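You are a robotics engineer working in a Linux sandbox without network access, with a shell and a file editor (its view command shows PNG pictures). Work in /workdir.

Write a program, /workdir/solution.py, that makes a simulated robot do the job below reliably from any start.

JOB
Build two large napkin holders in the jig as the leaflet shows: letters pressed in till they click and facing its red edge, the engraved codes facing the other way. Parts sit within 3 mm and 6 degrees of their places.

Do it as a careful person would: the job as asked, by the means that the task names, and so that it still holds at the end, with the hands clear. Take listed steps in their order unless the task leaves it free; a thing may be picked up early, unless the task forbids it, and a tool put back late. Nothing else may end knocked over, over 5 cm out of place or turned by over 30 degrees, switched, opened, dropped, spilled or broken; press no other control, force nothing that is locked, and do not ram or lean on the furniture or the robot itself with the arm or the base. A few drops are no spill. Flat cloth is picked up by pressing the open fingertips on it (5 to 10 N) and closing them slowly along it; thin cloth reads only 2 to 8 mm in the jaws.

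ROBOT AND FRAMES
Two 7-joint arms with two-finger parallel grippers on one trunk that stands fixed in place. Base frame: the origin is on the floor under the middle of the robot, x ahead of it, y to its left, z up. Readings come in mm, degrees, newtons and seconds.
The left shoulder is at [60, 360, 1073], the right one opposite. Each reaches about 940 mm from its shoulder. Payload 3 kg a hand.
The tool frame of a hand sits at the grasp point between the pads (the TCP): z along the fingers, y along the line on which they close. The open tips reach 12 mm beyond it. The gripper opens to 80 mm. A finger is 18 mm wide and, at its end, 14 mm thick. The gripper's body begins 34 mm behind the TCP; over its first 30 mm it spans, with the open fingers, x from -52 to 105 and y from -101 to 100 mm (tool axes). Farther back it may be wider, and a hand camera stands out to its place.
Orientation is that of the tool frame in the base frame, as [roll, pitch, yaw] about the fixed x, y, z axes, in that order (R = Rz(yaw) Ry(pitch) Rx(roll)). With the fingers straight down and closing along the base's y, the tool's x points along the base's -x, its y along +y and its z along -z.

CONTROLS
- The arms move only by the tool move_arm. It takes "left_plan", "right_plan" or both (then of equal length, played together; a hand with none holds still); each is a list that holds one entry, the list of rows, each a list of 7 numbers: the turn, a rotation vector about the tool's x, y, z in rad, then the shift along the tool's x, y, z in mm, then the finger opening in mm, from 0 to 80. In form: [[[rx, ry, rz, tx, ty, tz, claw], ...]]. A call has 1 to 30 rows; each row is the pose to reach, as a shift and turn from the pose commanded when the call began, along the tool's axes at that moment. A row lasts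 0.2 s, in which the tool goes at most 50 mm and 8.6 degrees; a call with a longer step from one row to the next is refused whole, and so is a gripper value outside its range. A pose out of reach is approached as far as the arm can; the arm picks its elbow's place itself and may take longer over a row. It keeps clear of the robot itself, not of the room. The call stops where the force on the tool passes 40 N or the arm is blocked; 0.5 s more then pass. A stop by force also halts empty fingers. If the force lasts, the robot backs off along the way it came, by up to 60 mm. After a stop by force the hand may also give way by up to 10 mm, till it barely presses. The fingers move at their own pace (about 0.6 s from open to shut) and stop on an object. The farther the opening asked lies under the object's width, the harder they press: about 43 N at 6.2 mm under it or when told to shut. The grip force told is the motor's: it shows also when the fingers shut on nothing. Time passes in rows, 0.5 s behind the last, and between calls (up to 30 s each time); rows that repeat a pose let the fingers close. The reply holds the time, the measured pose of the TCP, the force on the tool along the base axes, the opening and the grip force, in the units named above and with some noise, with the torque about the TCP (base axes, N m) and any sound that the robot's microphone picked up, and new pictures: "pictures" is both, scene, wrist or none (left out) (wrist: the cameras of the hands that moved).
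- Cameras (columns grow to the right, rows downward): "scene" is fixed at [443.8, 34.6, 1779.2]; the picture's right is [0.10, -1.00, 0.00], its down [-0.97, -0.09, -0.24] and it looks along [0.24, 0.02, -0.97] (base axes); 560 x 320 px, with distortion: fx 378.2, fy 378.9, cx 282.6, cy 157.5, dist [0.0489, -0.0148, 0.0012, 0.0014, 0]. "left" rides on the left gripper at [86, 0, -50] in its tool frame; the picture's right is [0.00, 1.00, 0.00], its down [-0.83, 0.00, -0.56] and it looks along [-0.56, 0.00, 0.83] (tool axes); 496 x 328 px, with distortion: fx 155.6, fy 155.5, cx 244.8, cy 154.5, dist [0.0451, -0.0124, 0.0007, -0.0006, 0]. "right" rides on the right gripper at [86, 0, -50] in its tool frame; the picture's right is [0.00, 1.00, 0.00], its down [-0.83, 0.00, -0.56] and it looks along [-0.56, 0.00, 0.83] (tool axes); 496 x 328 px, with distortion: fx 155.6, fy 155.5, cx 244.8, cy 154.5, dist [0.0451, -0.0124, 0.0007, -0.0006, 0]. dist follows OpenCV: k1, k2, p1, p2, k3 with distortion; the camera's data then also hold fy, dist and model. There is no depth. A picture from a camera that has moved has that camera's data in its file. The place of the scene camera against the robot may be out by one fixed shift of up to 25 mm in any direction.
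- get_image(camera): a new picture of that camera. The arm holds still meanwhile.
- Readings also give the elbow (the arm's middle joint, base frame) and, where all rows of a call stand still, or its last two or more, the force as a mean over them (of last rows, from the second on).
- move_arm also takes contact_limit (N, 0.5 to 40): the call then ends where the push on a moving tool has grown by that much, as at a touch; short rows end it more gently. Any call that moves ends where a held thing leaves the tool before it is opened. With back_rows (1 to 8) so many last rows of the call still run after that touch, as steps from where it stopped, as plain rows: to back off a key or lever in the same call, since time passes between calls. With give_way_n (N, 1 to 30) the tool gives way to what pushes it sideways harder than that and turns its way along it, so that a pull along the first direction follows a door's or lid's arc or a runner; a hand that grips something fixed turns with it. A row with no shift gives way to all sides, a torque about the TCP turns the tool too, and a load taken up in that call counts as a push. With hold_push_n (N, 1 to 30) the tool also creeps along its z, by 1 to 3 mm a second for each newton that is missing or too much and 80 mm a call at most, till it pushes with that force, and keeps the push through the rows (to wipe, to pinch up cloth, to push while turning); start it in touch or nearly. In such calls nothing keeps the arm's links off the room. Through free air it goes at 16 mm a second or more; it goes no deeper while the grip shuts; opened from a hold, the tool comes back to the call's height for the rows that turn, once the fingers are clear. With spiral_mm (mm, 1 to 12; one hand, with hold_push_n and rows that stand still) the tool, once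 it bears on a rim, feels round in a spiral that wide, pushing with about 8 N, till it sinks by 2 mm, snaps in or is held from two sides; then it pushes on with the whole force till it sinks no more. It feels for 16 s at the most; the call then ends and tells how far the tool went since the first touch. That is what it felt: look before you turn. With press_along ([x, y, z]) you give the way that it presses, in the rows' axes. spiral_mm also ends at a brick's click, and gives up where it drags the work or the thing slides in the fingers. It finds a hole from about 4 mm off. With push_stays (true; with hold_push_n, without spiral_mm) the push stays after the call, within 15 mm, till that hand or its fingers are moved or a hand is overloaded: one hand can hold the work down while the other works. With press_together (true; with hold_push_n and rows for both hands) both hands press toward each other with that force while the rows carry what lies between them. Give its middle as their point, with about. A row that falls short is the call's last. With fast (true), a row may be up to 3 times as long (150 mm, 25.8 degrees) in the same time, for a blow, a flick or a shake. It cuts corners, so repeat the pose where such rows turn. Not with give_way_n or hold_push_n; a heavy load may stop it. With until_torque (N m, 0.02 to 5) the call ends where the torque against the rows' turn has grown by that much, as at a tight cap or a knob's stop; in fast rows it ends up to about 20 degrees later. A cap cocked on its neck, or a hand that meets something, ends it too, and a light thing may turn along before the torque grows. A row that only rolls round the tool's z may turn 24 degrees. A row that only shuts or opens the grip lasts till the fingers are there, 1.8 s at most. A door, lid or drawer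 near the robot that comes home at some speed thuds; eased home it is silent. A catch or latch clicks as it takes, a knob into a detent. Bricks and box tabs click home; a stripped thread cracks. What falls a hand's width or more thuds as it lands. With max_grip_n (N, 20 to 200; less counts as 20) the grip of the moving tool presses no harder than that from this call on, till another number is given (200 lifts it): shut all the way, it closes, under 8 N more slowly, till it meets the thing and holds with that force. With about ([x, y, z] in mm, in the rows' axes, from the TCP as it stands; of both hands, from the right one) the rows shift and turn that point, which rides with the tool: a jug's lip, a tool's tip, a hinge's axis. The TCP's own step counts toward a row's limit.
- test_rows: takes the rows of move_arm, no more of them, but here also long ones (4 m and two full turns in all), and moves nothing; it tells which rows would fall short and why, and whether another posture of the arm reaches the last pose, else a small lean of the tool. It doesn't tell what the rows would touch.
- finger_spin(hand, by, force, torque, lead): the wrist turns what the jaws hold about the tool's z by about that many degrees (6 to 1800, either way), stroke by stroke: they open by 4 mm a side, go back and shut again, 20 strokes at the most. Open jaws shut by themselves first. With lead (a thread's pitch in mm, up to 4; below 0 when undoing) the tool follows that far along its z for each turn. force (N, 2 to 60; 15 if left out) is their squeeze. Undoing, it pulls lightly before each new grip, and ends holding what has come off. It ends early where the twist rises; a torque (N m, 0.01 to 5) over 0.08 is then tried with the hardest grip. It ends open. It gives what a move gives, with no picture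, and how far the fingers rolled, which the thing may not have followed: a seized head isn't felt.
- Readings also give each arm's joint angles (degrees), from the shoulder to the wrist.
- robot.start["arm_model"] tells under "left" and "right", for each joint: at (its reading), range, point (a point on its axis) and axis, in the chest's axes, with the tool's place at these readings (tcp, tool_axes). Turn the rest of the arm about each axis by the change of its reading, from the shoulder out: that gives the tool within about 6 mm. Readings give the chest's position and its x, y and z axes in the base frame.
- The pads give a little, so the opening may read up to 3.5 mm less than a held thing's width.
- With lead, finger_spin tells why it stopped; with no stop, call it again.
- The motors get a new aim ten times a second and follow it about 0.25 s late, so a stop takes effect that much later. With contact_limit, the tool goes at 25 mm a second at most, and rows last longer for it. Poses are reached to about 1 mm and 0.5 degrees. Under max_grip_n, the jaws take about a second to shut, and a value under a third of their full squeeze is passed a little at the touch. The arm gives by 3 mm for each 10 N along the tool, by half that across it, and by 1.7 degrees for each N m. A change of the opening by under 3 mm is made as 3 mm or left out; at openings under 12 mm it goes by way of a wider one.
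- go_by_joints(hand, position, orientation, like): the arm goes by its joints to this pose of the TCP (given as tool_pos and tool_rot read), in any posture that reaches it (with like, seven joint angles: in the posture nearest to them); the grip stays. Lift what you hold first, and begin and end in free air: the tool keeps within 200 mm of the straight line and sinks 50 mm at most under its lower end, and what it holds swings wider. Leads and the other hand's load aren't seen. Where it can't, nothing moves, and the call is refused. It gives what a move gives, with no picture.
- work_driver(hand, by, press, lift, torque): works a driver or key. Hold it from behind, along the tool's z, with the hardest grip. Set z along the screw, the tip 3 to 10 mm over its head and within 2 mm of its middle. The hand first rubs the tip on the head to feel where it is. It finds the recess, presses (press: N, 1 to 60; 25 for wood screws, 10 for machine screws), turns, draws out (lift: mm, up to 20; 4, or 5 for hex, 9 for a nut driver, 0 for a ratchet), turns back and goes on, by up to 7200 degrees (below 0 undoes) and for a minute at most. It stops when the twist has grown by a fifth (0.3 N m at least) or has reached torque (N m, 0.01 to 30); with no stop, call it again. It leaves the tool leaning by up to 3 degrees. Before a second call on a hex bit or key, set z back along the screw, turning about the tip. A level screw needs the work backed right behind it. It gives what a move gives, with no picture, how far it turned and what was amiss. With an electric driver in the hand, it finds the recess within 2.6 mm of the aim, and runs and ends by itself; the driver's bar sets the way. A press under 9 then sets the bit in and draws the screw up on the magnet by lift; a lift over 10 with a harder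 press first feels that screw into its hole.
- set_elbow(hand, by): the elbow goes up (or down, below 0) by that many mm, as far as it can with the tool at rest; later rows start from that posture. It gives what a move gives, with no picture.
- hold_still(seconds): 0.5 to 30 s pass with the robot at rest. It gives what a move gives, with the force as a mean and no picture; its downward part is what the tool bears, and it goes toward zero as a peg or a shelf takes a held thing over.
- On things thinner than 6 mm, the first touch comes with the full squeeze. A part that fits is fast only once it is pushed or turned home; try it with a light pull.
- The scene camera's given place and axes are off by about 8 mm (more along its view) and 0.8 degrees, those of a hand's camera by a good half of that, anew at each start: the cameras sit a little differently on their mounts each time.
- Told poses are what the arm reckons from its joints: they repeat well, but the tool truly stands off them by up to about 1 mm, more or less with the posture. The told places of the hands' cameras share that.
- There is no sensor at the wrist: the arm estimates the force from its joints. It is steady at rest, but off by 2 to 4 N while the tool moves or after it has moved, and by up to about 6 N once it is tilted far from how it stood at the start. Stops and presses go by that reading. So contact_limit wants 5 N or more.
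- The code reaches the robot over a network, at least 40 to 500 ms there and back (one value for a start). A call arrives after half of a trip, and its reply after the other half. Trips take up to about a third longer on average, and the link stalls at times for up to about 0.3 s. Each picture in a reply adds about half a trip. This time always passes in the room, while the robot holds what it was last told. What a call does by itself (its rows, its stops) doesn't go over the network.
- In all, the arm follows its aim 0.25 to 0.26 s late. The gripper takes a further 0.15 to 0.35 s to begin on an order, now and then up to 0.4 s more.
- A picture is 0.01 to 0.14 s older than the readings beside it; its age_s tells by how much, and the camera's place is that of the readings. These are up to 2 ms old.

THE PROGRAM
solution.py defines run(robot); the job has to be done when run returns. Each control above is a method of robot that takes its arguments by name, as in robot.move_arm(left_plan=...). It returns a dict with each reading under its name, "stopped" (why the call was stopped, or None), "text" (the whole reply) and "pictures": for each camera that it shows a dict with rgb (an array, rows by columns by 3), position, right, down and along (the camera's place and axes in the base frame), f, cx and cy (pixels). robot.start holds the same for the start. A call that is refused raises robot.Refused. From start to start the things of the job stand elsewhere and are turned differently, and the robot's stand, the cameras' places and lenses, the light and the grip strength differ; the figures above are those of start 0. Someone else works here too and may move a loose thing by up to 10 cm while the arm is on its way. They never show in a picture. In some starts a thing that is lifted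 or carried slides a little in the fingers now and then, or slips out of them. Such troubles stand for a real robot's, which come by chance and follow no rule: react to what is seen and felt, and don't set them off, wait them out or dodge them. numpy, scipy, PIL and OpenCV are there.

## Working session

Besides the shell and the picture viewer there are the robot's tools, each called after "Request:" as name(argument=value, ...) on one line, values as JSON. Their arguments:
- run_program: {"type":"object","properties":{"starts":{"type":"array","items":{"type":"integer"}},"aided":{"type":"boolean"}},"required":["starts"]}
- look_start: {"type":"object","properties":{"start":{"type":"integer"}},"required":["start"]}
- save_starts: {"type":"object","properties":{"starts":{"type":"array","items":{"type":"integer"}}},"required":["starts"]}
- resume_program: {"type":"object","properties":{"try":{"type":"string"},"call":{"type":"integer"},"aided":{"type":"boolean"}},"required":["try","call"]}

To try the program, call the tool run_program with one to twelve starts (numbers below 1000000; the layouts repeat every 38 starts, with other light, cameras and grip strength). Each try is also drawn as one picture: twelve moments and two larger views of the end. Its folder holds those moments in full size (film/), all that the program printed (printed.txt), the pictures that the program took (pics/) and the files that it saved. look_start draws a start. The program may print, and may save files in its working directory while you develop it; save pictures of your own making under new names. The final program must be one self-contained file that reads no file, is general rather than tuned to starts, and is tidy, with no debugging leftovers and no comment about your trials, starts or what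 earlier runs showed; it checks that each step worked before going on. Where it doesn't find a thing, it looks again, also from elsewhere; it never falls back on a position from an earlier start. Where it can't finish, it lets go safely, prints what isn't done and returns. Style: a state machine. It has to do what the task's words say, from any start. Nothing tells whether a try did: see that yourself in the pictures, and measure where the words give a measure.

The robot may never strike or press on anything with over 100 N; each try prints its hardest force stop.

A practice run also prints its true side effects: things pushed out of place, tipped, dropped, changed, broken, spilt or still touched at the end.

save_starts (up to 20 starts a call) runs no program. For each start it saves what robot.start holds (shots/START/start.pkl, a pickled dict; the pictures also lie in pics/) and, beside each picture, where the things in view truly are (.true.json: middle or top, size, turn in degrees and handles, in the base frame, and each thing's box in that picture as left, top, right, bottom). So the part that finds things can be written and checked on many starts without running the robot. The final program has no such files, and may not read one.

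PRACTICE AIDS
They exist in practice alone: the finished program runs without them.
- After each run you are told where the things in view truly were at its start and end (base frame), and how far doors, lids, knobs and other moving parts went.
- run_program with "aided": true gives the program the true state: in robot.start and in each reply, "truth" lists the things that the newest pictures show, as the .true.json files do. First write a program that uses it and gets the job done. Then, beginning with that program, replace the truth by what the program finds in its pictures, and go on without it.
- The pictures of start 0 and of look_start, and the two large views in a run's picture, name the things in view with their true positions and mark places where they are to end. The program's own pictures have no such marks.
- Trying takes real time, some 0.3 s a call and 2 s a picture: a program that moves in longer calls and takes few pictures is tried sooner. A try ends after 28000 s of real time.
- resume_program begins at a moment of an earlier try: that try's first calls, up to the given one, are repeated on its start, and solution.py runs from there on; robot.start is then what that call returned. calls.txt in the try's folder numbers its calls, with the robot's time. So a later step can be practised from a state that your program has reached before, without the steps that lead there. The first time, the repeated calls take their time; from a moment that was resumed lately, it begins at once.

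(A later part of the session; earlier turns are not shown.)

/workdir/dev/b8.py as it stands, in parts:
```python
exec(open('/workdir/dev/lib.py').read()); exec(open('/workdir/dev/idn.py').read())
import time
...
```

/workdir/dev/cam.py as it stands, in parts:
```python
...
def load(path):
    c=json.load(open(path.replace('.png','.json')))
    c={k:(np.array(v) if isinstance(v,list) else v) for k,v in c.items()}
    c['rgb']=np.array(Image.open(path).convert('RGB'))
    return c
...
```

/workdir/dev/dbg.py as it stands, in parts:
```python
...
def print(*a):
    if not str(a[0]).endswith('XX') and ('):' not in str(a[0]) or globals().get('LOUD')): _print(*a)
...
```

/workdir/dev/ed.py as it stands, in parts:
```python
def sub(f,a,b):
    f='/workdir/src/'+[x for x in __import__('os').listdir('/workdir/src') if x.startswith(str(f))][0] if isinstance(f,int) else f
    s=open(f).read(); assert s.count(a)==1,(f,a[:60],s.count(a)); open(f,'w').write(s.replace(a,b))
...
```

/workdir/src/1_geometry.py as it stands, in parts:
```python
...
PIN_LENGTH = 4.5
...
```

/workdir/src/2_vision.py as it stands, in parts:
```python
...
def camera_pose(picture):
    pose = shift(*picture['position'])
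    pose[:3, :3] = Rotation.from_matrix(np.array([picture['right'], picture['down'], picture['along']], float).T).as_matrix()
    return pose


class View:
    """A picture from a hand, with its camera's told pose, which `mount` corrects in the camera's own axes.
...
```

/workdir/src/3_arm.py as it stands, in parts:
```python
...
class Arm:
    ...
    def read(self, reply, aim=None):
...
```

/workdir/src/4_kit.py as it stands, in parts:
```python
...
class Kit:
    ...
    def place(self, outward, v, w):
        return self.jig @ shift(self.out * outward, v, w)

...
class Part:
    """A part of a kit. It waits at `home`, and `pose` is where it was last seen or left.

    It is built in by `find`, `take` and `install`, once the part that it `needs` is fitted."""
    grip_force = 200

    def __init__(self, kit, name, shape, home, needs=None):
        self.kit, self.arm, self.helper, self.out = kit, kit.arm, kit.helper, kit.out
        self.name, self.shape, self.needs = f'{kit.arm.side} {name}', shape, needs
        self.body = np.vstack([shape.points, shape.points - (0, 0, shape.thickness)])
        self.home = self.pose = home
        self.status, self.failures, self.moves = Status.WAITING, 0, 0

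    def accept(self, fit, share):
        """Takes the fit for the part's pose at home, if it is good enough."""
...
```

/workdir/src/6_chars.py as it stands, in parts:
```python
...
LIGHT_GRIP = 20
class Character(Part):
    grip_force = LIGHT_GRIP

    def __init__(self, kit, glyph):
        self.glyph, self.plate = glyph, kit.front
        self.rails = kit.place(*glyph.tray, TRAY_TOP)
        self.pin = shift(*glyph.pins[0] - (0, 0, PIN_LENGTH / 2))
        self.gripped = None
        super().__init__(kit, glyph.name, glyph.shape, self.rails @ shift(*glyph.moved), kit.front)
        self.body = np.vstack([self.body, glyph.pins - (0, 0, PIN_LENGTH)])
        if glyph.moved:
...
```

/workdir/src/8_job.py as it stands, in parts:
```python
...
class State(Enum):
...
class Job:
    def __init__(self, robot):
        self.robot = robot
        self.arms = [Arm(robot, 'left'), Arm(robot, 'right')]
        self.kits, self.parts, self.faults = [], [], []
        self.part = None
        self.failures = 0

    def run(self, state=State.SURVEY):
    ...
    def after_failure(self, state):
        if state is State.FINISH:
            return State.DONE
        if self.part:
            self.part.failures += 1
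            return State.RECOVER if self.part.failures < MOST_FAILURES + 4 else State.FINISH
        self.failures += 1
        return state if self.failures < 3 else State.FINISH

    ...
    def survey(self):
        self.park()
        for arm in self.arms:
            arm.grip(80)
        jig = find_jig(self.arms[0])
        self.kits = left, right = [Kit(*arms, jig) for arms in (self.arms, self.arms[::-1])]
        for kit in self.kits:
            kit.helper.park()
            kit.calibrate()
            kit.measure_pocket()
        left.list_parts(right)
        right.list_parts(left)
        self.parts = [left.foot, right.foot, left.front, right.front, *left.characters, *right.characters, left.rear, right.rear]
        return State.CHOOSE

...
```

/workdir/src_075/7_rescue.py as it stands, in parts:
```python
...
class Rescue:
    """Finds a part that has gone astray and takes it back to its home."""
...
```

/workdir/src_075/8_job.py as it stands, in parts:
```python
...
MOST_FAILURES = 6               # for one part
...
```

```bash
cd /workdir; cat src/7_rescue.py
```

```text
# ---------------------------------------------------------------- room for the hands

FURNITURE = (                   # on either side: outward, v, width, depth, top
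    (95, 0, 190, 104, 0),               # the jig
    (105, -152, 155, 130, -2),          # the tray
    (315, -200.5, 105, 40, 5.5),        # the foot's stand
    (315, -110.5, 130, 45, 18),         # the rack
    (315, 22.5, 95, 85, 46),            # the block
    (100, 240, 200, 200, 250),          # the leaflet
    (650, 0, 380, 600, 100))            # other people's things


def lattice(x, y, z, step):
    """Points on the faces of a box."""
    points = np.array(list(product(*(np.linspace(a, b, int((b - a) / step) + 2) for a, b in (x, y, z)))))
    return points[((points == points[0]) | (points == points[-1])).any(1)]


@lru_cache
def fingers(narrow, wide):
    """Points on the fingers, wherever they stand between two openings."""
    one = np.vstack([lattice((-9, 9), (narrow / 2, wide / 2 + 14), (-12, 12), 2.5),
                     lattice((-11, 11), (narrow / 2 + 7, wide / 2 + 23), (-22, -14), 4),
                     lattice((-12, 12), (narrow / 2 + 10, wide / 2 + 31), (-34, -24), 4)])
    return np.vstack([one, one * (1, -1, 1)])


HAND = np.vstack([lattice(*sides, 9) for sides in (
    ((-22, 22), (-101, 101), (-50, -34)), ((-31, 31), (-101, 101), (-107, -55)), ((-52, -29), (-17, 17), (-81, -44)),
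    ((80, 100), (-12, 12), (-83, -49)), ((30, 111), (-12, 12), (-78, -62)), ((-38, 38), (-38, 38), (-260, -110)))])
WRIST = lattice((-48, 48), (-48, 48), (-48, 48), 9)


class Relief:
    """The heights of the furniture and of the parts that lie or stand still, on a grid of 1 mm."""
    CORNER, SIZE = np.array((0, -900)), (1300, 1800)

    def __init__(self, kits, parts):
        self.heights = np.zeros(self.SIZE, np.float32)
        self.add(kits[0].place(0, TABLE_EDGE + 400, TABLE), box(0, 0, 1800, 800))
        for kit in kits:
            for outward, v, width, depth, top in FURNITURE:
                self.add(kit.place(outward, v, top), box(0, 0, width, depth))
            for fence in FENCES.outlines:
                self.add(raised(kit.pocket, FENCE_HEIGHT), fence)
            for character in kit.characters:
                u, v, _ = np.subtract(*character.glyph.pins)
                self.add(character.rails @ shift(0, 0, -THICKNESS) @ turn('z', np.degrees(np.arctan2(v, u))), box(0, 0, np.hypot(u, v), 15))
        for part in parts:
            self.add(part.pose, part.shape.outlines[0], part.shape.thickness)
        self.widened = cv2.dilate(self.heights, np.ones((15, 15)))

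    def add(self, pose, outline, thickness=0.0):
        faces = [apply(pose, [(u, v, w) for u, v in outline]) for w in (0, -thickness)]
        cells = [np.round(face[:, :2] - self.CORNER).astype(np.int32)[:, ::-1] for face in faces]
        normal, top = pose[:3, 2], np.vstack(faces)[:, 2].max()
        steep = abs(normal[2]) < 0.4
        mask = np.zeros(self.SIZE, np.uint8)
        for polygon in [cv2.convexHull(np.vstack(cells))] if steep else cells:
            cv2.fillPoly(mask, [polygon], 1)
        x, y = np.nonzero(mask)
        if not steep:
            origin = faces[int(normal[2] < 0)][0]
            top = np.minimum(top, origin[2] - (np.c_[x, y] + self.CORNER - origin[:2]) @ normal[:2] / normal[2])
        self.heights[x, y] = np.maximum(self.heights[x, y], top)

    def over(self, points, wide=False):
        """How high the points are over the relief, or over all that is near them."""
        cells = np.clip(np.round(points[..., :2] - self.CORNER).astype(int), 0, np.subtract(self.SIZE, 1))
        return points[..., 2] - (self.widened if wide else self.heights)[cells[..., 0], cells[..., 1]]

    def under(self, points):
        """The points of the relief that lie under these."""
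        return points - self.over(points)[..., None] * UP

    def room(self, arm, pose, more=HAND[:0]):
        """How far the hand's body, the wrist and more points of the tool's frame are over the relief."""
        to_shoulder = (arm.shoulder - pose[:3, 3]) @ pose[:3, :3]
        wrist = WRIST + (*88 * unit(to_shoulder[:2]), -207)
        return self.over(apply(pose, np.vstack([HAND, wrist, more])), True).min()

    def go(self, arm, target):
        """Takes the arm up, across and down to the target, no higher than its hand and its load need."""
        more = fingers(round(arm.opening), round(arm.opening))
        if arm.load:
            more = np.vstack([more, apply(arm.held, arm.load.body)])
        path = [arm.aim] + arm.sweep(target)
        path = [pose for a, b in zip(path, path[1:]) for pose in line(a, b, 8, 4)]
        arm.travel(target, max(pose[2, 3] + 14 - self.room(arm, pose, more) for pose in path))

    def viewpoints(self, arm, point, distance, count, normal):
        """Poses from which the arm's camera sees the point: along the normal, and then from different sides."""
        options = []
        for farther, *angles in product((1, 1.35, 1.8), (0, 60, 120, 180), range(-25, 56, 10), (-15, 0, 15, 30)):
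            pose = arm.facing(shift(*point) @ AHEAD, distance * farther, *angles)
            ray = apply(pose, arm.camera[:3, 3]) - point
            if (arm.stretch(pose) < LONGEST_STRETCH - 15 and self.over(point + 4 * UP + np.linspace(0.1, 1, 60)[:, None] * ray).min() > 0
                    and self.room(arm, pose, fingers(80, 80)) > 15):
                slant = min(angle_between(ray, normal), angle_between(ray, -normal))
                options.append((pose, ray, angles[0], slant + 50 * farther + 0.3 * np.linalg.norm(arm.attitude(pose)[:3])))
        chosen = []

        def cost(option):
            _, ray, yaw, own = option
            crowding = sum(max(40 - angle_between(ray, other[1]), 0) for other in chosen)
            return own + 2.5 * crowding + 0.08 * abs(yaw - (chosen[-1][2] if chosen else 0))

        while options and len(chosen) < count:
            chosen.append(min(options, key=cost))
        return [option[0] for option in chosen]


# ---------------------------------------------------------------- finding a part that has gone astray

RANDOM = np.random.default_rng(0)


def covering(shape, views, maps, point, reach, floor):
    """Poses near the point and above the floor at which the shape covers the most evidence in the views."""
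    scale = 5 / np.sqrt(shape.half.prod())
    face = shape.template(scale, 0)[0]
    inside = (np.argwhere(face > 0.6) - np.array(face.shape) // 2)[:, ::-1] * (1, -1) / scale
    rim = (shape.points + np.cross(UP, shape.tangents) * 0.6 / scale)[::len(shape.points) // 20, :2]
    n = len(inside)

    def score(turns, middles):
        axes = turns.as_matrix()
        points = np.einsum('nij,kj->nki', axes[..., :2], np.vstack([inside, rim])) + middles[:, None]
        total = 0.1 * np.minimum(points[:, :n, 2].min(1) - floor, 0)
        for view, image in zip(views, maps):
            facing = (axes[..., 2] * unit(view.pose[:3, 3] - middles)).sum(1)
            evidence = view.sample(image, points + (axes[..., 2] * np.sign(facing)[:, None] * shape.thickness / 2)[:, None])
            total += np.abs(facing) * (evidence[:, :n].mean(1) - 0.3 * np.maximum(evidence[:, n:], 0).mean(1))
        return total

    turns, middles = Rotation.random(20000, random_state=RANDOM), point + RANDOM.uniform(-1, 1, (20000, 3)) * (reach, reach, 0.6 * reach)
    scores = score(turns, middles)
    for count, size in zip(np.geomspace(1500, 80, 70).astype(int), np.geomspace(1, 0.08, 70)):
        best = np.argsort(-scores)[:count]
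        turns, middles, scores = turns[best], middles[best], scores[best]
        new = Rotation.from_rotvec(RANDOM.normal(0, 0.25 * size, (count, 3))) * turns, middles + RANDOM.normal(0, 0.7 * size / scale, (count, 3))
        gains = score(*new)
        better = (gains > scores)[:, None]
        turns = Rotation.from_quat(np.where(better, new[0].as_quat(), turns.as_quat()))
        middles, scores = np.where(better, new[1], middles), np.maximum(gains, scores)
    poses = []
    for k in np.argsort(-scores):
        pose = from_vector(np.r_[turns[k].as_rotvec(degrees=True), middles[k]]) @ shift(0, 0, shape.thickness / 2)
        if scores[k] > 0.05 and all(gap(pose, other)[1] > 20 or gap(pose, other)[0] > shape.half.min() for other in poses):
            poses.append(pose)
    return poses[:4]


class Search:
    """Finds the pose of a part, whichever way it lies."""

    def __init__(self, part, kits, others):
        self.part, self.kits, self.others = part, kits, others
        self.relief = Relief(kits, others)
        self.size = part.shape.half.max()

    def run(self):
        for point in self.leads():
            if self.examine(point):
                return
        raise Failed('it was not found')

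    def look_at(self, point, distance, count, normal=UP):
        kit = min(self.kits, key=lambda kit: np.linalg.norm(point - kit.arm.shoulder))
        kit.helper.park()
        views = []
        for pose in self.relief.viewpoints(kit.arm, point, distance, count, normal):
            if kit.arm.reaches(pose):
                self.relief.go(kit.arm, pose)
                kit.arm.grip(80)
                views.append(kit.arm.look())
        return views

    def evidence(self, view):
        """For each pixel 1 for the colour of the parts, -1 for others, and 0 where a known part may explain it."""
        known = np.zeros_like(view.free)
        for part in self.others:
            for w in (0, -part.shape.thickness):
                outline = view.project(apply(part.pose, [(u, v, w) for u, v in part.shape.outlines[0]]))
                if (outline[:, 0] > -900).any():
                    cv2.fillPoly(known, [np.round(outline[outline[:, 0] > -900]).astype(np.int32)], 1)
        red, yellow, light = view.hues()
        wood = np.clip(np.min([(yellow - 0.1) / 0.2, (yellow - 1.55 * red) / 0.12, light / 0.12 - 1, (red + 0.05) / 0.06], 0), 0, 1)
        return np.minimum(2 * wood - 1, 1 - cv2.dilate(known, np.ones((7, 7)))) * view.free

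    def leads(self):
        """Points at which the part may lie: where it was left, then what shows near there, then on the whole table."""
        last = self.part.pose[:3, 3]
        if self.relief.over(last) < 20:
            yield last
        u, v = np.meshgrid(np.arange(-430, 431, 3), np.arange(TABLE_EDGE + 6, 130, 3))
        ground = self.relief.under(apply(self.kits[0].jig, np.dstack([u, v, 0 * u]))) + 6 * UP
        worth = np.exp(-np.linalg.norm((ground - last)[..., :2], axis=2) / 250)
        near = apply(inv(self.kits[0].jig), last)
        spots = [self.kits[0].jig @ shift(near[0] + u, np.clip(near[1], -200, -80), 0) for u in (-50, 50)]
        everywhere = [kit.place(outward, v, 0) for kit in self.kits for outward, v in ((100, -160), (100, 10), (280, -40), (280, -190))]
        found = np.zeros(worth.shape, np.float32)
        for places in (spots, everywhere):
            for view in [view for place in places for view in self.look_at(place[:3, 3], 210, 2)]:
                found += view.sample(np.maximum(self.evidence(view), 0), ground)
            for _ in range(4):
                merit = np.sqrt(cv2.GaussianBlur(found, (0, 0), self.size / 6)) * worth
                peak = np.unravel_index(merit.argmax(), merit.shape)
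                note('lead', apply(inv(self.kits[0].jig), ground[peak]), merit[peak])
                worth *= np.linalg.norm((ground - ground[peak])[..., :2], axis=2) > self.size + 12
                yield ground[peak]

    def examine(self, point):
        """Looks closely at a point, and again from where the part's face shows. True if the part is there."""
        part, views, normal = self.part, [], UP
        for _ in range(2):
            views += self.look_at(point, 85 + 1.4 * self.size, 3, normal)
            fit = self.identify(views, point)
            if not fit:
                return False
            note('examine', part.name, desc(inv(part.home) @ fit.pose), fit.share, len(fit.marks))
            if fit.share > 0.8 and len(fit.marks) > 1:
                break
            point, normal = fit.pose[:3, 3], fit.pose[:3, 2]
        if fit.share > 0.55:
            part.pose = fit.pose
        return fit.share > 0.55

    def identify(self, views, point):
        """The best fit of the part near the point, either way round, if there is any."""
        part, shape = self.part, self.part.shape

        def fitted(pose):
            return Fit(shape, [view for view in views if abs(view.facing(shape, pose)) > 0.3] or views, pose, (8, 8, 8, 3, 3, 3))

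        def merit(fit):
            return fit.share + 0.01 * fit.holes + part.signs(fit.pose, views) - gap(fit.pose, part.home)[1] / 1e4

        floor = self.kits[0].jig[2, 3] + TABLE
        poses = covering(shape, views, [self.evidence(view) for view in views], point, 10 + self.size / 2, floor)
        if not poses:
            return None
        pose = max(map(fitted, poses), key=lambda fit: fit.share).pose
        return max((fitted(pose @ side @ turn('z', angle)) for side in (np.eye(4), shape.flip) for angle in (0, 180)), key=merit)


# ---------------------------------------------------------------- taking it back

BENCHES = ((222, -222), (0, -222), (222, -170), (105, -152), (95, -10), (315, 15))      # outward, v
LAYING_ANGLES = np.array(list(product(range(0, 181, 45), range(-56, 65, 4), (0, -20, 20))))


@dataclass
class Grasp:
    """The tool's pose, the part's pose in its frame and the width between the fingers."""
    cost: float
    arm: Arm
    tool: np.ndarray
    held: np.ndarray
    width: float

    @property
    def fingers(self):
        return fingers(round(self.width + 2), round(self.width + 11))


@dataclass
class Move:
    """A grasp and the pose to which it takes the part. At an `entry` the part stays in the hand."""
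    cost: float
    grasp: Grasp
    target: np.ndarray
    entry: bool = False

    @property
    def tool(self):
        return self.target @ inv(self.grasp.held)


def strain(arm, tool):
    """A cost of the pose for the arm, infinite where it is beyond it."""
    if arm.stretch(tool) > LONGEST_STRETCH - 3:
        return np.inf
    *swing, yaw = arm.attitude(tool)
    swing = np.linalg.norm(swing)
    return (swing / 20) ** 2 + max(-yaw, yaw - 170, 0) / 15 if swing < 66 and -30 < yaw < 215 else np.inf


class Restock:
    """Takes a part to its home or its seat, or else to a bench on which it then lies better."""

    def __init__(self, part, kits, others):
        self.part, self.relief = part, Relief(kits, others)
        self.benches = [self.relief.under(kit.place(*bench, 0)[:3, 3]) for kit in kits for bench in BENCHES]

    def run(self):
        """Makes the best move that the joints allow."""
        move = self.choose([grasp for arm in (self.part.arm, self.part.helper) for grasp in self.grasps(arm)])
        if not move:
            raise Failed('there is no room to grip it')
        grasp = move.grasp
        note('move', grasp.arm.side, grasp.width, grasp.cost, move.cost, grasp.arm.attitude(grasp.tool), grasp.arm.attitude(move.tool), desc(inv(self.part.kit.jig) @ move.target), move.entry)
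        self.pick_up(grasp)
        if move.entry:
            self.relief.go(grasp.arm, raised(move.tool, 25))
        else:
            self.lay_down(grasp.arm, move.target)

    def put_aside(self, arm):
        """Lays down the part that the arm holds: as well as can be, or else straight under the hand."""
        if arm.turned_up:
            arm.swing(raised(placed(AHEAD, arm.aim[:3, 3]), 60), up=False)
        move, pose = self.choose([Grasp(0, arm, arm.aim, arm.held, arm.opening)]), arm.aim @ arm.held
        self.lay_down(arm, move.target if move else raised(pose, -self.relief.over(apply(pose, self.part.body)).min()))

    # ------------------------------------------------------------ planning

    def grasps(self, arm):
        """The ways in which the arm can grip the part from above. The more has gone wrong, the more chance has a say."""
        part = self.part
        for site, width, cost in part.sites():
            centre, axis = (part.pose @ site)[:3, [3, 0]].T
            slope = np.clip(np.degrees(np.arcsin(axis[2])), -10, 10)
            gripped = placed(from_vector(np.r_[-slope * unit(np.cross(axis, UP)), 0, 0, 0]) @ part.pose @ site, centre)
            for y, tilt in product((gripped[:3, 0], -gripped[:3, 0]), range(-56, 57, 8)):
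                frame, down = shift(*centre), unit(y * y[2] - UP)
                frame[:3, :3] = np.c_[np.cross(y, down), y, down]
                frame = frame @ turn('y', tilt)
                effort = cost + abs(slope) / 4 + strain(arm, frame @ shift(0, 0, -12)) + RANDOM.normal(0, max(part.failures + part.moves / 2 - 2, 0))
                for aside in (0, -3, 3, -6, 6) if np.isfinite(effort) else ():
                    grasp = Grasp(effort + abs(aside) / 3, arm, frame @ shift(aside, 0, -9), gripped @ inv(site), width)
                    if self.fits(grasp, gripped):
                        yield grasp

    def fits(self, grasp, site):
        """Raises the grasp out of what the part lies on, and rates it. True if the pads then hold the part."""
        grasp.tool = raised(grasp.tool, max(-0.4 - self.relief.over(apply(grasp.tool, grasp.fingers)).min(), 0))
        grasp.held = inv(grasp.tool) @ grasp.held
        x, _, z = apply(inv(grasp.tool) @ site, list(product((0,), (-2.2, 0, 2.2), np.linspace(-2.2, 2.2, 5)))).T
        covered = ((np.abs(x) < 9) & (z < 11.6)).mean()
        x, y, z = apply(grasp.held, self.part.body).T
        under_fingers = (np.abs(x) < 10) & (z < 13) & (np.abs(np.abs(y) - grasp.width / 2 - 12) < 9)
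        if covered < 0.35 or (under_fingers | (np.abs(x) < 30) & (z < -30)).any():
            return False
        room = self.relief.room(grasp.arm, grasp.tool)
        grasp.cost += 12 * (1 - covered) + max(15 - room, 0) / 3
        return room > 3 and np.isfinite(strain(grasp.arm, grasp.tool))

    def placing(self, grasp, target, cost, entry=False):
        """The move to the target, if there is room for it, as a list."""
        move = Move(grasp.cost + cost, grasp, target, entry)
        move.cost += strain(grasp.arm, move.tool)
        if not np.isfinite(move.cost):
            return []
        drop = max(-self.relief.over(apply(move.tool, grasp.fingers)).min(), 0)
        move.target = raised(target, drop)
        room = self.relief.room(grasp.arm, move.tool)
        move.cost += 3 * drop + max(15 - room, 0) / 3
        return [move] if drop < 2.5 and room > 3 else []

    def benching(self, grasp, orientation, cost):
        """The moves that let the part go in that orientation, where it is free to fall flat on a bench."""
        part, moves = self.part, []
        flat = aligned(orientation, 2, UP if orientation[2, 2] > -0.5 else -UP)
        pivot = part.body[apply(orientation, part.body)[:, 2].argmin()]
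        for bench in self.benches:
            lying = placed(flat, bench)
            heights = self.relief.under(apply(lying, part.body))[:, 2] - bench[2]
            if heights.max() < part.shape.half.max() / 8 and heights.min() > -100:
                target = shift(*apply(lying, pivot) - apply(orientation, pivot)) @ orientation
                target = raised(target, -self.relief.over(apply(target, part.body)).min())
                moves += self.placing(grasp, target, cost + np.linalg.norm(bench - part.pose[:3, 3]) / 60)
        return moves

    def choose(self, grasps):
        """The cheapest move with one of these grasps that the joints allow, or None."""
        part, moves, tried = self.part, [], Counter()
        hands = {arm: np.array([AHEAD @ arm.hand(*angles) for angles in LAYING_ANGLES]) for arm in (part.arm, part.helper)}
        for grasp in grasps:
            moves += self.placing(grasp, part.home, 2 * (grasp.arm is part.helper))
            for target, cost in part.entries() if grasp.arm is part.arm and not part.arm.load else ():
                moves += self.placing(grasp, target, cost, True)
        left = np.reshape([part.remaining(hands[grasp.arm] @ grasp.held) for grasp in grasps], (-1, len(LAYING_ANGLES)))
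        least = left + np.reshape([grasp.cost for grasp in grasps], (-1, 1)) + (LAYING_ANGLES[:, 1:] ** 2).sum(1) / 20 ** 2
        for g, k in zip(*np.unravel_index(np.argsort(least, None), least.shape)):
            if np.isinf(least[g, k]) or len(moves) > 40 and sum(move.cost < least[g, k] + 4 for move in moves) > 40:
                break
            grasp = grasps[g]
            tried[grasp.arm, k] += 1
            if tried[grasp.arm, k] < 6:
                moves += self.benching(grasp, hands[grasp.arm][k] @ grasp.held, left[g, k])
        moves.sort(key=lambda move: move.cost)
        moves = moves[:10] + moves[10::len(moves) // 20 + 1]
        return next((move for move in moves if move.grasp.arm.reaches(move.grasp.tool, move.tool)), None)

    # ------------------------------------------------------------ doing

    def pick_up(self, grasp):
        arm, part, above = grasp.arm, self.part, raised(grasp.tool, 3)
        (part.helper if arm is part.arm else part.arm).park()
        arm.grip(min(grasp.width + 11, 80))
        self.relief.go(arm, raised(above, 20))
        arm.move(above, step=8)
        arm.settle(above, 0.5)
        arm.lean(raised(arm.aim, -3))
        arm.seize(part, grasp.tool @ grasp.held, grasp.width, 0.25 * grasp.width)
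        arm.move(raised(arm.aim, 16), step=4)
        fit = Fit(part.shape, [arm.look()], arm.pose @ arm.held, (3, 3, 8, 3, 3, 1.5), 6)
        note('in hand', to_vector(inv(arm.pose @ arm.held) @ fit.pose), fit.share)
        if fit.share > 0.7:
            arm.held = inv(arm.pose) @ fit.pose

    def lay_down(self, arm, target):
        above = raised(target, 9) @ inv(arm.held)
        self.relief.go(arm, above)
        arm.settle(above, 0.4)
        arm.lean(raised(arm.aim, -9), 1)
        note('laid', (arm.pose - above)[2, 3] + 9, arm.force)
        arm.release(arm.opening + 12, Status.ASTRAY)
        arm.move(raised(arm.aim, 35), step=8)
```

```bash
cd /workdir; cat dev/dbg.py dev/lib.py dev/mk.sh dev/ed.py dev/rs.py; ls dev
```

```text
# ---- debug
import pickle, base64, io, time
np.set_printoptions(precision=2,suppress=True,linewidth=200)
_print=print
def print(*a):
    if not str(a[0]).endswith('XX') and ('):' not in str(a[0]) or globals().get('LOUD')): _print(*a)
def desc(p): return np.r_[p[:3,3],Rotation.from_matrix(p[:3,:3]).as_euler('xyz',degrees=True)]
def extra(text):
    return ' | '.join(l for l in text.split('\n') if l.strip() and not any(l.startswith(k) for k in ('stops so far','time_s','left_','right_','chest','left joints','right joints')))
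LOG=[]; CHECK={}; CALLS=[0]; OUT=[]; HOOK={}
def note(*a): OUT.append(f'[{CALLS[0]},{len(LOG)-1}] '+' '.join('%.2f'%x if isinstance(x,float) else str(x) for x in a))
class Counting:
    def __init__(s,r): s.r=r; s.start=r.start; s.Refused=r.Refused; s.t=r.start['time_s']; s.dt=0
    def __getattr__(s,n):
        def call(**k):
            reply=getattr(s.r,n)(**k); CALLS[0]+=1; s.last=reply
            if 'time_s' in reply and n!='get_image': s.dt=reply['time_s']-s.t; s.t=reply['time_s']; s.gf={h:reply[h+'_gripper_force'] for h in ('left','right')}
            t=extra(reply.get('text',''))
            if n not in('get_image','test_rows') and t and 'changed by as much' not in t and t!='heard: snap': note('  !',n,t[:200])
            return reply
        return call
_look=Arm.look
def look(self):
    v=_look(self); reply=self.robot.last
    LOG.append(dict(side=self.side,cam=dict(reply['pictures'][self.side]),pose=self.pose,w=self.opening,mount=self.mount,told=v.told,truth=reply.get('truth'),call=CALLS[0],q=self.joints))
    v.idx=len(LOG)-1; v.truth=reply.get('truth') or []
    return v
Arm.look=look
def truths(a,names=('digit','letter')):
    if not globals().get('TRUTHS'): return []
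    return [(t['name'][-5:],t['centre'],t['yaw'],t['tilt']) for t in a.look().truth if any(n in t['name'] for n in names) and t['centre'][2]>765]
_move=Arm.move
def move(self,*t,**k):
    try: return _move(self,*t,**k)
    except Failed:
        note('MOVE FAILED target',desc(t[-1]),'at',desc(self.pose),'q',self.joints); raise
Arm.move=move
def freeze(job):
    """The job's state as plain data, with references to its objects, shapes and enums by name."""
    objs=[job,*job.arms,*job.kits,*job.parts]; G={id(v):k for k,v in globals().items() if isinstance(v,Shape)}
    def enc(v):
        for i,o in enumerate(objs):
            if v is o: return ('@obj',i)
        if id(v) in G: return ('@glob',G[id(v)])
        if isinstance(v,Enum): return ('@enum',v.name)
        if isinstance(v,Glyph): return ('@glyph',GLYPHS.index(v))
        if isinstance(v,(list,tuple)): return [enc(x) for x in v]
        return v
    return [(type(o).__name__,{k:enc(v) for k,v in vars(o).items() if k not in('robot','rescue','pictures')}) for o in objs]
def thaw(data,robot):
    objs=[object.__new__(globals()[n]) for n,_ in data]
    def dec(v):
        if isinstance(v,list): return [dec(x) for x in v]
        if isinstance(v,tuple): return {'@obj':lambda i:objs[i],'@glob':lambda k:globals()[k],'@enum':lambda k:Status[k],'@glyph':lambda i:GLYPHS[i]}[v[0]](v[1])
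        return v
    for o,(n,d) in zip(objs,data):
        vars(o).update({k:dec(v) for k,v in d.items()})
        if n in('Job','Arm'): o.robot=robot
    return objs[0]
class Stop(Exception): pass
def checkpoint(job,state):
    name=state.name+(':'+job.part.name.replace(' ','_') if job.part and state.name not in('CHOOSE','INSPECT','FINISH') else '')
    if state.name!='CHOOSE':
        while name in CHECK: name+='+'
        CHECK[name]=(CALLS[0],state.name,freeze(job))
        note('==',name,'%.0f'%job.robot.t)
        if name==globals().get('TO'): raise Stop
        if 'check' in HOOK: HOOK['check'](job,state)
def main(robot):
    if 'STATE' in globals():
        CALLS[0],state,data=pickle.loads(base64.b64decode(STATE)); job=thaw(data,robot)
        if state=='RESTOCK': job.rescue=Rescue(job.part,job.kits,job.parts)
        job.run(State[state])
    else: Job(robot).run()
def run(robot):
    try: main(Counting(robot))
    except Stop: print('stopped')
    finally:
        pickle.dump(LOG,open('log.pkl','wb')); pickle.dump(CHECK,open('check.pkl','wb')); open('notes.txt','w').write('\n'.join(OUT)+'\n')
import glob,pickle,json,sys
from PIL import Image, ImageDraw
exec(''.join(open(f).read() for f in sorted(glob.glob('/workdir/src/[1-9]_*.py'))+['/workdir/dev/dbg.py']))
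np.set_printoptions(precision=2,suppress=True,linewidth=170)
def overlay(view,items,s=3,box_=None,gain=1.3):
    im=Image.fromarray(np.clip(view.rgb*255*gain*(0.75+.25*view.free[...,None]),0,255).astype(np.uint8)); im=im.resize((im.width*s,im.height*s),Image.BICUBIC); d=ImageDraw.Draw(im); allp=[]
    for shape,pose in items:
        for p in view.project(apply(pose,np.vstack([shape.points,shape.holes]))):
            x,y=(p+.5)*s; d.ellipse([x-1,y-1,x+.5,y+.5],fill=(0,255,255))
            if p[0]>-500: allp.append((x,y))
    if box_ is True and allp:
        a=np.array(allp); lo=np.maximum(a.min(0)-20*s,0); hi=np.minimum(a.max(0)+20*s,im.size); im=im.crop((*lo.astype(int),*hi.astype(int)))
    return np.array(im)
def show(rows,f='/workdir/v/a.png'):
    R=[]
    for r in rows:
        H=max(i.shape[0] for i in r); R.append(np.hstack([np.pad(i,((0,H-i.shape[0]),(0,2),(0,0))) for i in r]))
    W=max(i.shape[1] for i in R); Image.fromarray(np.vstack([np.pad(i,((0,2),(0,W-i.shape[1]),(0,0))) for i in R])).save(f)
def desc(p): return np.r_[p[:3,3],Rotation.from_matrix(p[:3,:3]).as_euler('xyz',degrees=True)]
def loadlog(run):
    d=sorted(glob.glob(f'/workdir/runs/{run}*'))[0]; return pickle.load(open(d+'/log.pkl','rb'))
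def mkview(l,mount=None): return View(l['cam'],l.get('told',camera_pose(l['cam'])),l['mount'] if mount is None else mount,l['pose'],l['w'])
def flat(view,plane,half,s,gain=1.4,step=10,pts=None):
    im,_=view.flatten(view.rgb,plane,half,s); im=Image.fromarray(np.clip(im*255*gain,0,255).astype(np.uint8)); d=ImageDraw.Draw(im); cx,cy=im.width//2,im.height//2
    if step:
        for u in range(-int(half[0])//step*step,int(half[0])+1,step):
            for v in range(-int(half[1])//step*step,int(half[1])+1,step):
                r=1.5 if u==0 or v==0 else .6; d.ellipse([cx+u*s-r,cy-v*s-r,cx+u*s+r,cy-v*s+r],fill=(0,255,255))
            if u%(2*step)==0: d.text((cx+u*s,2),str(u),fill=(255,255,0))
        for v in range(-int(half[1])//step*step,int(half[1])+1,step):
            if v%(2*step)==0: d.text((2,cy-v*s),str(v),fill=(255,255,0))
    if pts is not None:
        for p in pts: d.ellipse([cx+p[0]*s-.8,cy-p[1]*s-.8,cx+p[0]*s+.8,cy-p[1]*s+.8],fill=(255,0,255))
    return np.array(im)
def loadjob(run,name):
    d=sorted(glob.glob(f'/workdir/runs/{run}*'))[0]; return thaw(pickle.load(open(d+'/check.pkl','rb'))[name][2],None)
#!/bin/bash
# mk.sh [files] : solution.py from src + debug + files
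cd /workdir; cat src/[1-9]_*.py dev/dbg.py "$@" > solution.py; python3 -m py_compile solution.py && echo ok
def sub(f,a,b):
    f='/workdir/src/'+[x for x in __import__('os').listdir('/workdir/src') if x.startswith(str(f))][0] if isinstance(f,int) else f
    s=open(f).read(); assert s.count(a)==1,(f,a[:60],s.count(a)); open(f,'w').write(s.replace(a,b))
def between(f,a,z,b):
    """replace from a up to (not including) z"""
    f='/workdir/src/'+[x for x in __import__('os').listdir('/workdir/src') if x.startswith(str(f))][0]
    s=open(f).read(); assert s.count(a)==1,(f,a[:60],s.count(a)); i=s.index(a); j=s.index(z,i+len(a)) if z else len(s); open(f,'w').write(s[:i]+b+s[j:])
import sys,glob,pickle,base64,numpy as np
d=sorted(glob.glob(f'/workdir/runs/{sys.argv[1]}*'))[0]; C=pickle.load(open(d+'/check.pkl','rb'))[sys.argv[2]]
for n,o in C[2]:
    if n=='Arm' and 'model' not in o:
        s=pickle.load(open(f"/workdir/shots/{int(d.split('start')[-1])%38}/start.pkl",'rb')); o['model']=s['arm_model'][o['side']]; o['chest']=np.eye(4); o['chest'][:3,3]=s['chest position']
open('/workdir/dev/s.py','w').write(f'STATE={base64.b64encode(pickle.dumps(C))!r}\nFROM={sys.argv[2]!r}\nTO={(sys.argv[3:] or [None])[0]!r}\n'); print(d.split('/')[-1],C[0])
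a1.py
a2.py
a3.py
a4.py
a5.py
a6.py
a7.py
all.py
b1.py
b2.py
b3.py
b4.py
b5.py
b6.py
b7.py
b8.py
b9.py
ba.py
base.py
c0.py
c1.py
c2.py
c3.py
c4.py
c5.py
c6.py
cam.py
chars_mean.pkl
clear.py
collect.py
d36.py
dbg.py
e1.py
e10.py
e11.py
e2.py
e20.py
e3.py
e4.py
e5.py
e6.py
e7.py
e8.py
e9.py
ed.py
f1.py
f2.py
h1.py
h2.py
idn.py
ik.py
kin.py
lib.py
log36.pkl
mk.sh
n.sh
p1.py
p2.py
p3.py
p4.py
plate_mean.npy
poses.pkl
q1.py
q2.py
q3.py
q4.py
q5.py
q6.py
q7.py
reach.py
ref.pkl
rs.py
s.py
s36.py
scan.py
sets.pkl
shapes.py
sheet.py
soft.py
st.py
sum1.py
sum2.py
sum3.py
sum4.py
t1.py
t2.py
t3.py
trace.py
v1.py
v2.py
x1.py
x2.py
x3.py
x36.npy
x4.py
x5.py
x6.py
x7.py
y1.py
```

```bash
cd /workdir; python3 - <<'E'
exec(open('/workdir/dev/ed.py').read())
sub(8,"""        self.part = None
        self.failures = 0
""","""        self.part = self.failed_in = None
        self.failures = 0
""")
sub(8,"""        if state is State.FINISH:
            return State.DONE
        if self.part:""","""        self.failed_in = state
        if state is State.FINISH:
            return State.DONE
        if self.part:""")
sub(8,"""        for arm in self.arms:
            if arm.load and part.failures % 3 and part.failures < MOST_FAILURES and part.ready(arm):
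                return State.INSTALL
""","""        again = self.failed_in is State.INSTALL and part.failures % part.tries_per_grip and part.failures < MOST_FAILURES
        for arm in self.arms:
            if arm.load and again:
                return State.INSTALL
""")
sub(4,"""    grip_force = 200

    def __init__(self, kit, name""","""    grip_force, tries_per_grip = 200, 3

    def __init__(self, kit, name""")
sub(6,"""    grip_force = LIGHT_GRIP
""","""    grip_force, tries_per_grip = LIGHT_GRIP, 1
""")
f='/workdir/dev/dbg.py'
sub(f,"mount=self.mount,told","mount=self.mount,white=self.white,told")
sub(f,"""        if state=='RESTOCK': job.rescue=Rescue(job.part,job.kits,job.parts)
""","")
sub(f,"""    return objs[0]
class Stop""","""    for o in objs:
        if isinstance(o,Part) and not hasattr(o,'body'):
            o.moves=0; o.body=np.vstack([o.shape.points,o.shape.points-(0,0,o.shape.thickness)]+([o.glyph.pins-(0,0,PIN_LENGTH)] if isinstance(o,Character) else []))
            if isinstance(o,Plate): o.block=o.kit.other.place(315,22.5,51.3)
            if isinstance(o,DrilledPlate): o.home=o.block
    return objs[0]
class Stop""")
f='/workdir/dev/lib.py'
sub(f,"def mkview(l,mount=None): return View(l['cam'],l.get('told',camera_pose(l['cam'])),l['mount'] if mount is None else mount,l['pose'],l['w'])",
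"def mkview(l,mount=None,white=None): return View(l['cam'],l.get('told',camera_pose(l['cam'])),l['mount'] if mount is None else mount,l.get('white',np.ones(3,np.float32)) if white is None else white,l['pose'],l['w'])")
E
cat dev/collect.py dev/b8.py dev/idn.py dev/clear.py; python3 -c "
import pickle
r=pickle.load(open('dev/ref.pkl','rb')); print(list(r.items())[:2])
p=pickle.load(open('dev/poses.pkl','rb')); print(type(p), len(p))
s=pickle.load(open('dev/sets.pkl','rb')); print({k:type(v) for k,v in s[0].items()})"
```

```text
TNAME={'foot':'foot','drilled':'drilled','engraved':'engraved','8':'eight','5':'five','K':'letter k','N':'letter n'}
def tname(part): return next(v for k,v in TNAME.items() if k in part.name.split())
SETS=[]
def gather(job,part):
    """overview and close views of a dropped part, found by the truth"""
    r=Rescue(part,job.kits,job.parts); job.park(); kit=min(job.kits,key=lambda k:np.linalg.norm(k.pocket[:3,3]-part.pose[:3,3]))
    over=[v for w in (-170,30) for v in r.look_at(kit.place(180,w,0)[:3,3],260,1)]
    T=[t for v in over for t in v.truth if tname(part) in t['name']]
    known=np.array([p.pose[:3,3] for p in job.parts if p is not part and tname(p)==tname(part) and p.status is not Status.ASTRAY])
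    T=[t for t in T if not len(known) or np.linalg.norm(known-t['centre'],axis=1).min()>14]
    if not T: note('GATHER none',part.name); return
    t=min(T,key=lambda t:np.linalg.norm(part.pose[:3,3]-t['centre']))
    note('GATHER',part.name,'lost',apply(inv(kit.jig),part.pose[:3,3]).round(),'lies',apply(inv(kit.jig),t['centre']).round(),t['yaw'],t['tilt'])
    close=r.look_at(np.array(t['centre'],float),105 if isinstance(part,Character) else 190,4) if t['centre'][2]>700 else []
    SETS.append(dict(job=freeze(job),part=job.parts.index(part),truth=t,over=[v.idx for v in over],close=[v.idx for v in close]))
    pickle.dump(SETS,open('sets.pkl','wb'))
    part.pose=shift(*t['centre']); job.park()
_search=Job.search
def search(self):
    if self.part.failures==0: return _search(self)
    gather(self,self.part); self.part.status=Status.LEFT
    return State.CHOOSE
Job.search=search
_recover=Job.recover
def recover(self):
    s=_recover(self)
    if self.part.status is Status.LEFT and any(a.load for a in self.arms): raise Stop
    return s
Job.recover=recover
exec(open('/workdir/dev/lib.py').read()); exec(open('/workdir/dev/idn.py').read())
import time
from multiprocessing import Pool
cv2.setNumThreads(1)
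SETS=pickle.load(open('/workdir/dev/sets.pkl','rb')); REF=pickle.load(open('/workdir/dev/ref.pkl','rb'))
ks=[int(a) for a in sys.argv[1:]] or range(len(SETS))
def one(k):
    s=SETS[k]; t=s['truth']; rng=np.random.default_rng(0)
    if not s['closes']: return '',None,None
    job=thaw(s['job'],None); part=job.parts[s['part']]; r=Rescue(part,job.kits,job.parts); shape=part.shape
    views=[mkview(l) for l in s['closes']]; maps=[yellowness(v,REF[s['run']][l['side']],r.others) for v,l in zip(views,s['closes'])]; t0=time.time()
    poses=covering(shape,views,maps,np.array(t['centre'])+rng.uniform(-8,8,3)*(1,1,.5),15 if shape.half[0]<30 else 40,740,rng); t1=time.time()
    fits=[]
    for pose,sc in poses:
        vs=[v for v in views if abs(v.facing(shape,pose))>0.3] or views
        f=Fit(shape,vs,pose,(8,8,8,3,3,3),4); f.sc=sc; f.n=len(vs); fits.append(f)
    b=max(fits,key=lambda f:f.share); vs=[v for v in views if abs(v.facing(shape,b.pose))>0.3] or views
    var=[Fit(shape,vs,b.pose@x,(8,8,8,3,3,3),4) for x in (np.eye(4),shape.flip,turn('z',180),shape.flip@turn('z',180))]
    f=max(var,key=lambda f:f.share+f.holes*.01)
    def D(p): return '%s y%.0f t%.0f'%((apply(p,(0,0,-shape.thickness/2))-t['centre']).round(0),heading(p),angle_between(p[:3,2],np.array([0,0,1.])))
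    txt=' '.join(map(str,(k,t['name'][-5:],'y%.0f t%.0f'%(t['yaw'],t['tilt']),'| %.2f n%d'%(b.sc,len(vs)),D(f.pose),np.array([v.share for v in var]))))
    if shape is DIGIT_8: txt+=' pins %s %s'%(pin_signs(part,f.pose,views),pin_signs(part,f.pose@shape.flip,views))
    row=[]
    for v,m in zip(views,maps):
        c=v.project(np.array(t['centre'],float)).astype(int); h=45 if shape.half[0]<30 else 90; sl=lambda im,s:np.pad(im,((h*s,h*s),(h*s,h*s),(0,0)))[c[1]*s:(c[1]+2*h)*s,c[0]*s:(c[0]+2*h)*s]; z=90//h
        row+=[sl(overlay(v,[(shape,f.pose)],z),z),sl(np.dstack([cv2.resize(((m+1)*127).astype(np.uint8),None,fx=z,fy=z)]*3),z)]
    return txt,row,f.pose
R=Pool(4).map(one,ks)
for r in R: print(r[0])
if len(ks)<9: show([r[1] for r in R if r[1]])
else: pickle.dump([r[2] for r in R],open('/workdir/dev/poses.pkl','wb'))
UP = np.array([0, 0, 1.0])


def yellowness(view, white, parts):
    """Evidence of a loose part in each pixel: 1 for its colour, -1 for others and 0 where there is no telling.
    `parts` are those whose places are known."""
    red, green, blue = np.moveaxis(cv2.GaussianBlur(view.rgb, (0, 0), 0.6) / white + 0.01, 2, 0)
    warm, pale = np.log(red / green), np.log(green / blue)
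    yellow = np.clip(np.min([(pale - 0.1) / 0.2, (pale - 1.55 * warm) / 0.12, (green - 0.12) / 0.12, (warm + 0.05) / 0.06], 0), 0, 1)
    known = np.zeros_like(view.free)
    for part in parts:
        for w in (0, -part.shape.thickness):
            outline = view.project(apply(part.pose, [(u, v, w) for u, v in part.shape.outlines[0]]))
            if outline.min() > -900:
                cv2.fillPoly(known, [np.round(outline).astype(np.int32)], 1)
    return np.where(cv2.dilate(known, np.ones((7, 7))), np.minimum(2 * yellow - 1, 0), 2 * yellow - 1).astype(np.float32) * view.free


def covering(shape, views, maps, point, reach, floor, rng):
    """Poses near the point and above the floor at which the shape covers the most evidence in the views, best first."""
    scale = 5 / np.sqrt(shape.half.prod())
    face = shape.template(scale, 0)[0]
    inside = (np.argwhere(face > 0.6) - np.array(face.shape) // 2)[:, ::-1] * (1, -1) / scale
    rim = (shape.points + np.cross(UP, shape.tangents) * 0.6 / scale)[::len(shape.points) // 20, :2]
    points, weights = np.vstack([inside, rim]), np.r_[np.full(len(inside), 1 / len(inside)), np.full(len(rim), -0.3 / len(rim))]

    def score(turns, middles):
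        axes = turns.as_matrix()
        spread = np.einsum('nij,kj->nki', axes[..., :2], points) + middles[:, None]
        total = 0.1 * np.minimum(spread[:, :len(inside), 2].min(1) - floor, 0)
        for view, image in zip(views, maps):
            facing = (axes[..., 2] * unit(view.pose[:3, 3] - middles)).sum(1)
            pixels = view.project(spread + (axes[..., 2] * np.sign(facing)[:, None] * shape.thickness / 2)[:, None])
            evidence = cv2.remap(image, pixels.astype(np.float32), None, cv2.INTER_LINEAR)
            evidence[:, len(inside):].clip(0, out=evidence[:, len(inside):])
            total = total + np.abs(facing) * (evidence @ weights)
        return total

    turns, middles = Rotation.random(20000, random_state=rng), point + rng.uniform(-1, 1, (20000, 3)) * (reach, reach, 0.6 * reach)
    scores = score(turns, middles)
    for count, size in zip(np.geomspace(1500, 80, 70).astype(int), np.geomspace(1, 0.08, 70)):
        best = np.argsort(-scores)[:count]
        turns, middles, scores = turns[best], middles[best], scores[best]
        new = Rotation.from_rotvec(rng.normal(0, 0.25 * size, (count, 3))) * turns, middles + rng.normal(0, 0.7 * size / scale, (count, 3))
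        better = (gains := score(*new)) > scores
        turns = Rotation.from_quat(np.where(better[:, None], new[0].as_quat(), turns.as_quat()))
        middles, scores = np.where(better[:, None], new[1], middles), np.maximum(gains, scores)
    poses = []
    for k in np.argsort(-scores):
        pose = from_vector(np.r_[turns[k].as_rotvec(degrees=True), middles[k]]) @ shift(0, 0, shape.thickness / 2)
        if all(gap(pose, other)[1] > 20 or gap(pose, other)[0] > shape.half.min() for other, _ in poses):
            poses.append((pose, scores[k]))
    return poses[:4]


def blemish(view, points):
    """How uneven the light is at points of a plain side."""
    pixels = view.project(points)
    light = map_coordinates(view.light, [pixels[..., 1], pixels[..., 0]], order=1, mode='nearest')
    return np.abs(light / np.median(light) - 1)


def pin_signs(part, pose, views):
    ring = np.array(oval(0, 0, 1.0, 1.0) + [(0, 0)])
    spots = np.array([[(u + a, v + b, w - 0.0) for a, b in ring] for u, v, w in part.glyph.pins])
    out = []
    for view in views:
        if view.facing(part.shape, pose) < -0.3:
            b = blemish(view, apply(pose, np.array([spots - (0, 0, 0.5), spots * (-1, 1, 1)])))
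            out.append(b[0].mean() - b[1].mean())
    return np.array(out)
exec(open('/workdir/dev/lib.py').read())
from scipy.spatial import cKDTree, ConvexHull
def surf(corners,step=4.0):
    corners=np.array(corners,float); h=ConvexHull(corners); out=[]
    for s in h.simplices:
        a,b,c=corners[s]; n=int(max(np.linalg.norm(b-a),np.linalg.norm(c-a),np.linalg.norm(c-b))/step)+1
        i,j=np.mgrid[:n+1,:n+1]; m=i+j<=n; out.append(a+np.outer(i[m]/n,b-a)+np.outer(j[m]/n,c-a))
    p=np.vstack(out); _,k=np.unique(np.round(p/step*1.2),axis=0,return_index=True); return np.vstack([p[k],corners])
def bx(x,y,z): return [(a,b,c) for a in x for b in y for c in z]
def fingers(o):
    P=[]
    for s in (-1,1):
        P.append(surf(bx((-9,9),(s*o/2,s*(o/2+14)),(-9,12)),2))
        P.append(surf(bx((-9.5,9.5),(s*(o/2+7),s*(o/2+14)),(-9,))+bx((-12,12),(s*(o/2+12),s*(o/2+31)),(-36,)),3))
    return np.vstack(P)
BODY=surf(bx((-20,20),(-101,101),(-34,))+bx((-31,31),(-101,101),(-100,-107)))
BLOCK=surf(bx((-52,-29),(-17,17),(-44,-81)))
CAM=np.vstack([surf([(x,y,z) for x,z in ((94,-49),(111,-70),(94,-83),(77,-62)) for y in (-12,12)]),surf(bx((25,90),(-6,6),(-62,-78)))])
LINK=surf([(43*np.cos(a),43*np.sin(a),z) for a in np.arange(16)*np.pi/8 for z in (-107,-260)],6)
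PARTS=dict(body=BODY,block=BLOCK,cam=CAM,link=LINK)
def hand(o): return np.vstack([fingers(o),BODY,BLOCK,CAM,LINK])
def boxdist(p,lo,hi):
    d=np.maximum(np.array(lo)-p,p-np.array(hi)); return np.where((d<0).all(1),d.max(1),np.linalg.norm(np.maximum(d,0),axis=1)).min()
class FakeRobot:
    start=pickle.load(open('/workdir/shots/36/start.pkl','rb'))
L,R=Arm(FakeRobot,'left'),Arm(FakeRobot,'right')
LAYOUTS=[(505,-45),(505,-95),(505,105),(505,5),(555,-45),(555,-95),(555,105),(555,5),(555,55),(605,-45),(605,-95),(605,105),(605,5),(605,55),(655,-45),(655,5),(655,55)]
SEATS=dict(K=(-20.32,24.74),N=(19.27,24.47),f=(-0.73,-20.9),l=(-23.12,-20.84),r=(21.9,-20.84))
def tipgrip(arm,u,v,d,t): return by_corner(shift(u,v,-d)@arm.hand(0,t),1 if t<0 else -1) if t else shift(u,v,-d)@arm.hand(0,0)@shift(0,0,-12)
[('070_start1', {'left': array([0.54509807, 0.52156866, 0.46666667], dtype=float32), 'right': array([0.5372549, 0.5294118, 0.4862745], dtype=float32)}), ('070_start10', {'left': array([0.5411765, 0.5372549, 0.5058824], dtype=float32), 'right': array([0.63529414, 0.6156863 , 0.5764706 ], dtype=float32)})]
<class 'list'> 44
{'job': <class 'list'>, 'part': <class 'int'>, 'truth': <class 'dict'>, 'over': <class 'list'>, 'close': <class 'list'>, 'run': <class 'str'>, 'overs': <class 'list'>, 'closes': <class 'list'>}
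```

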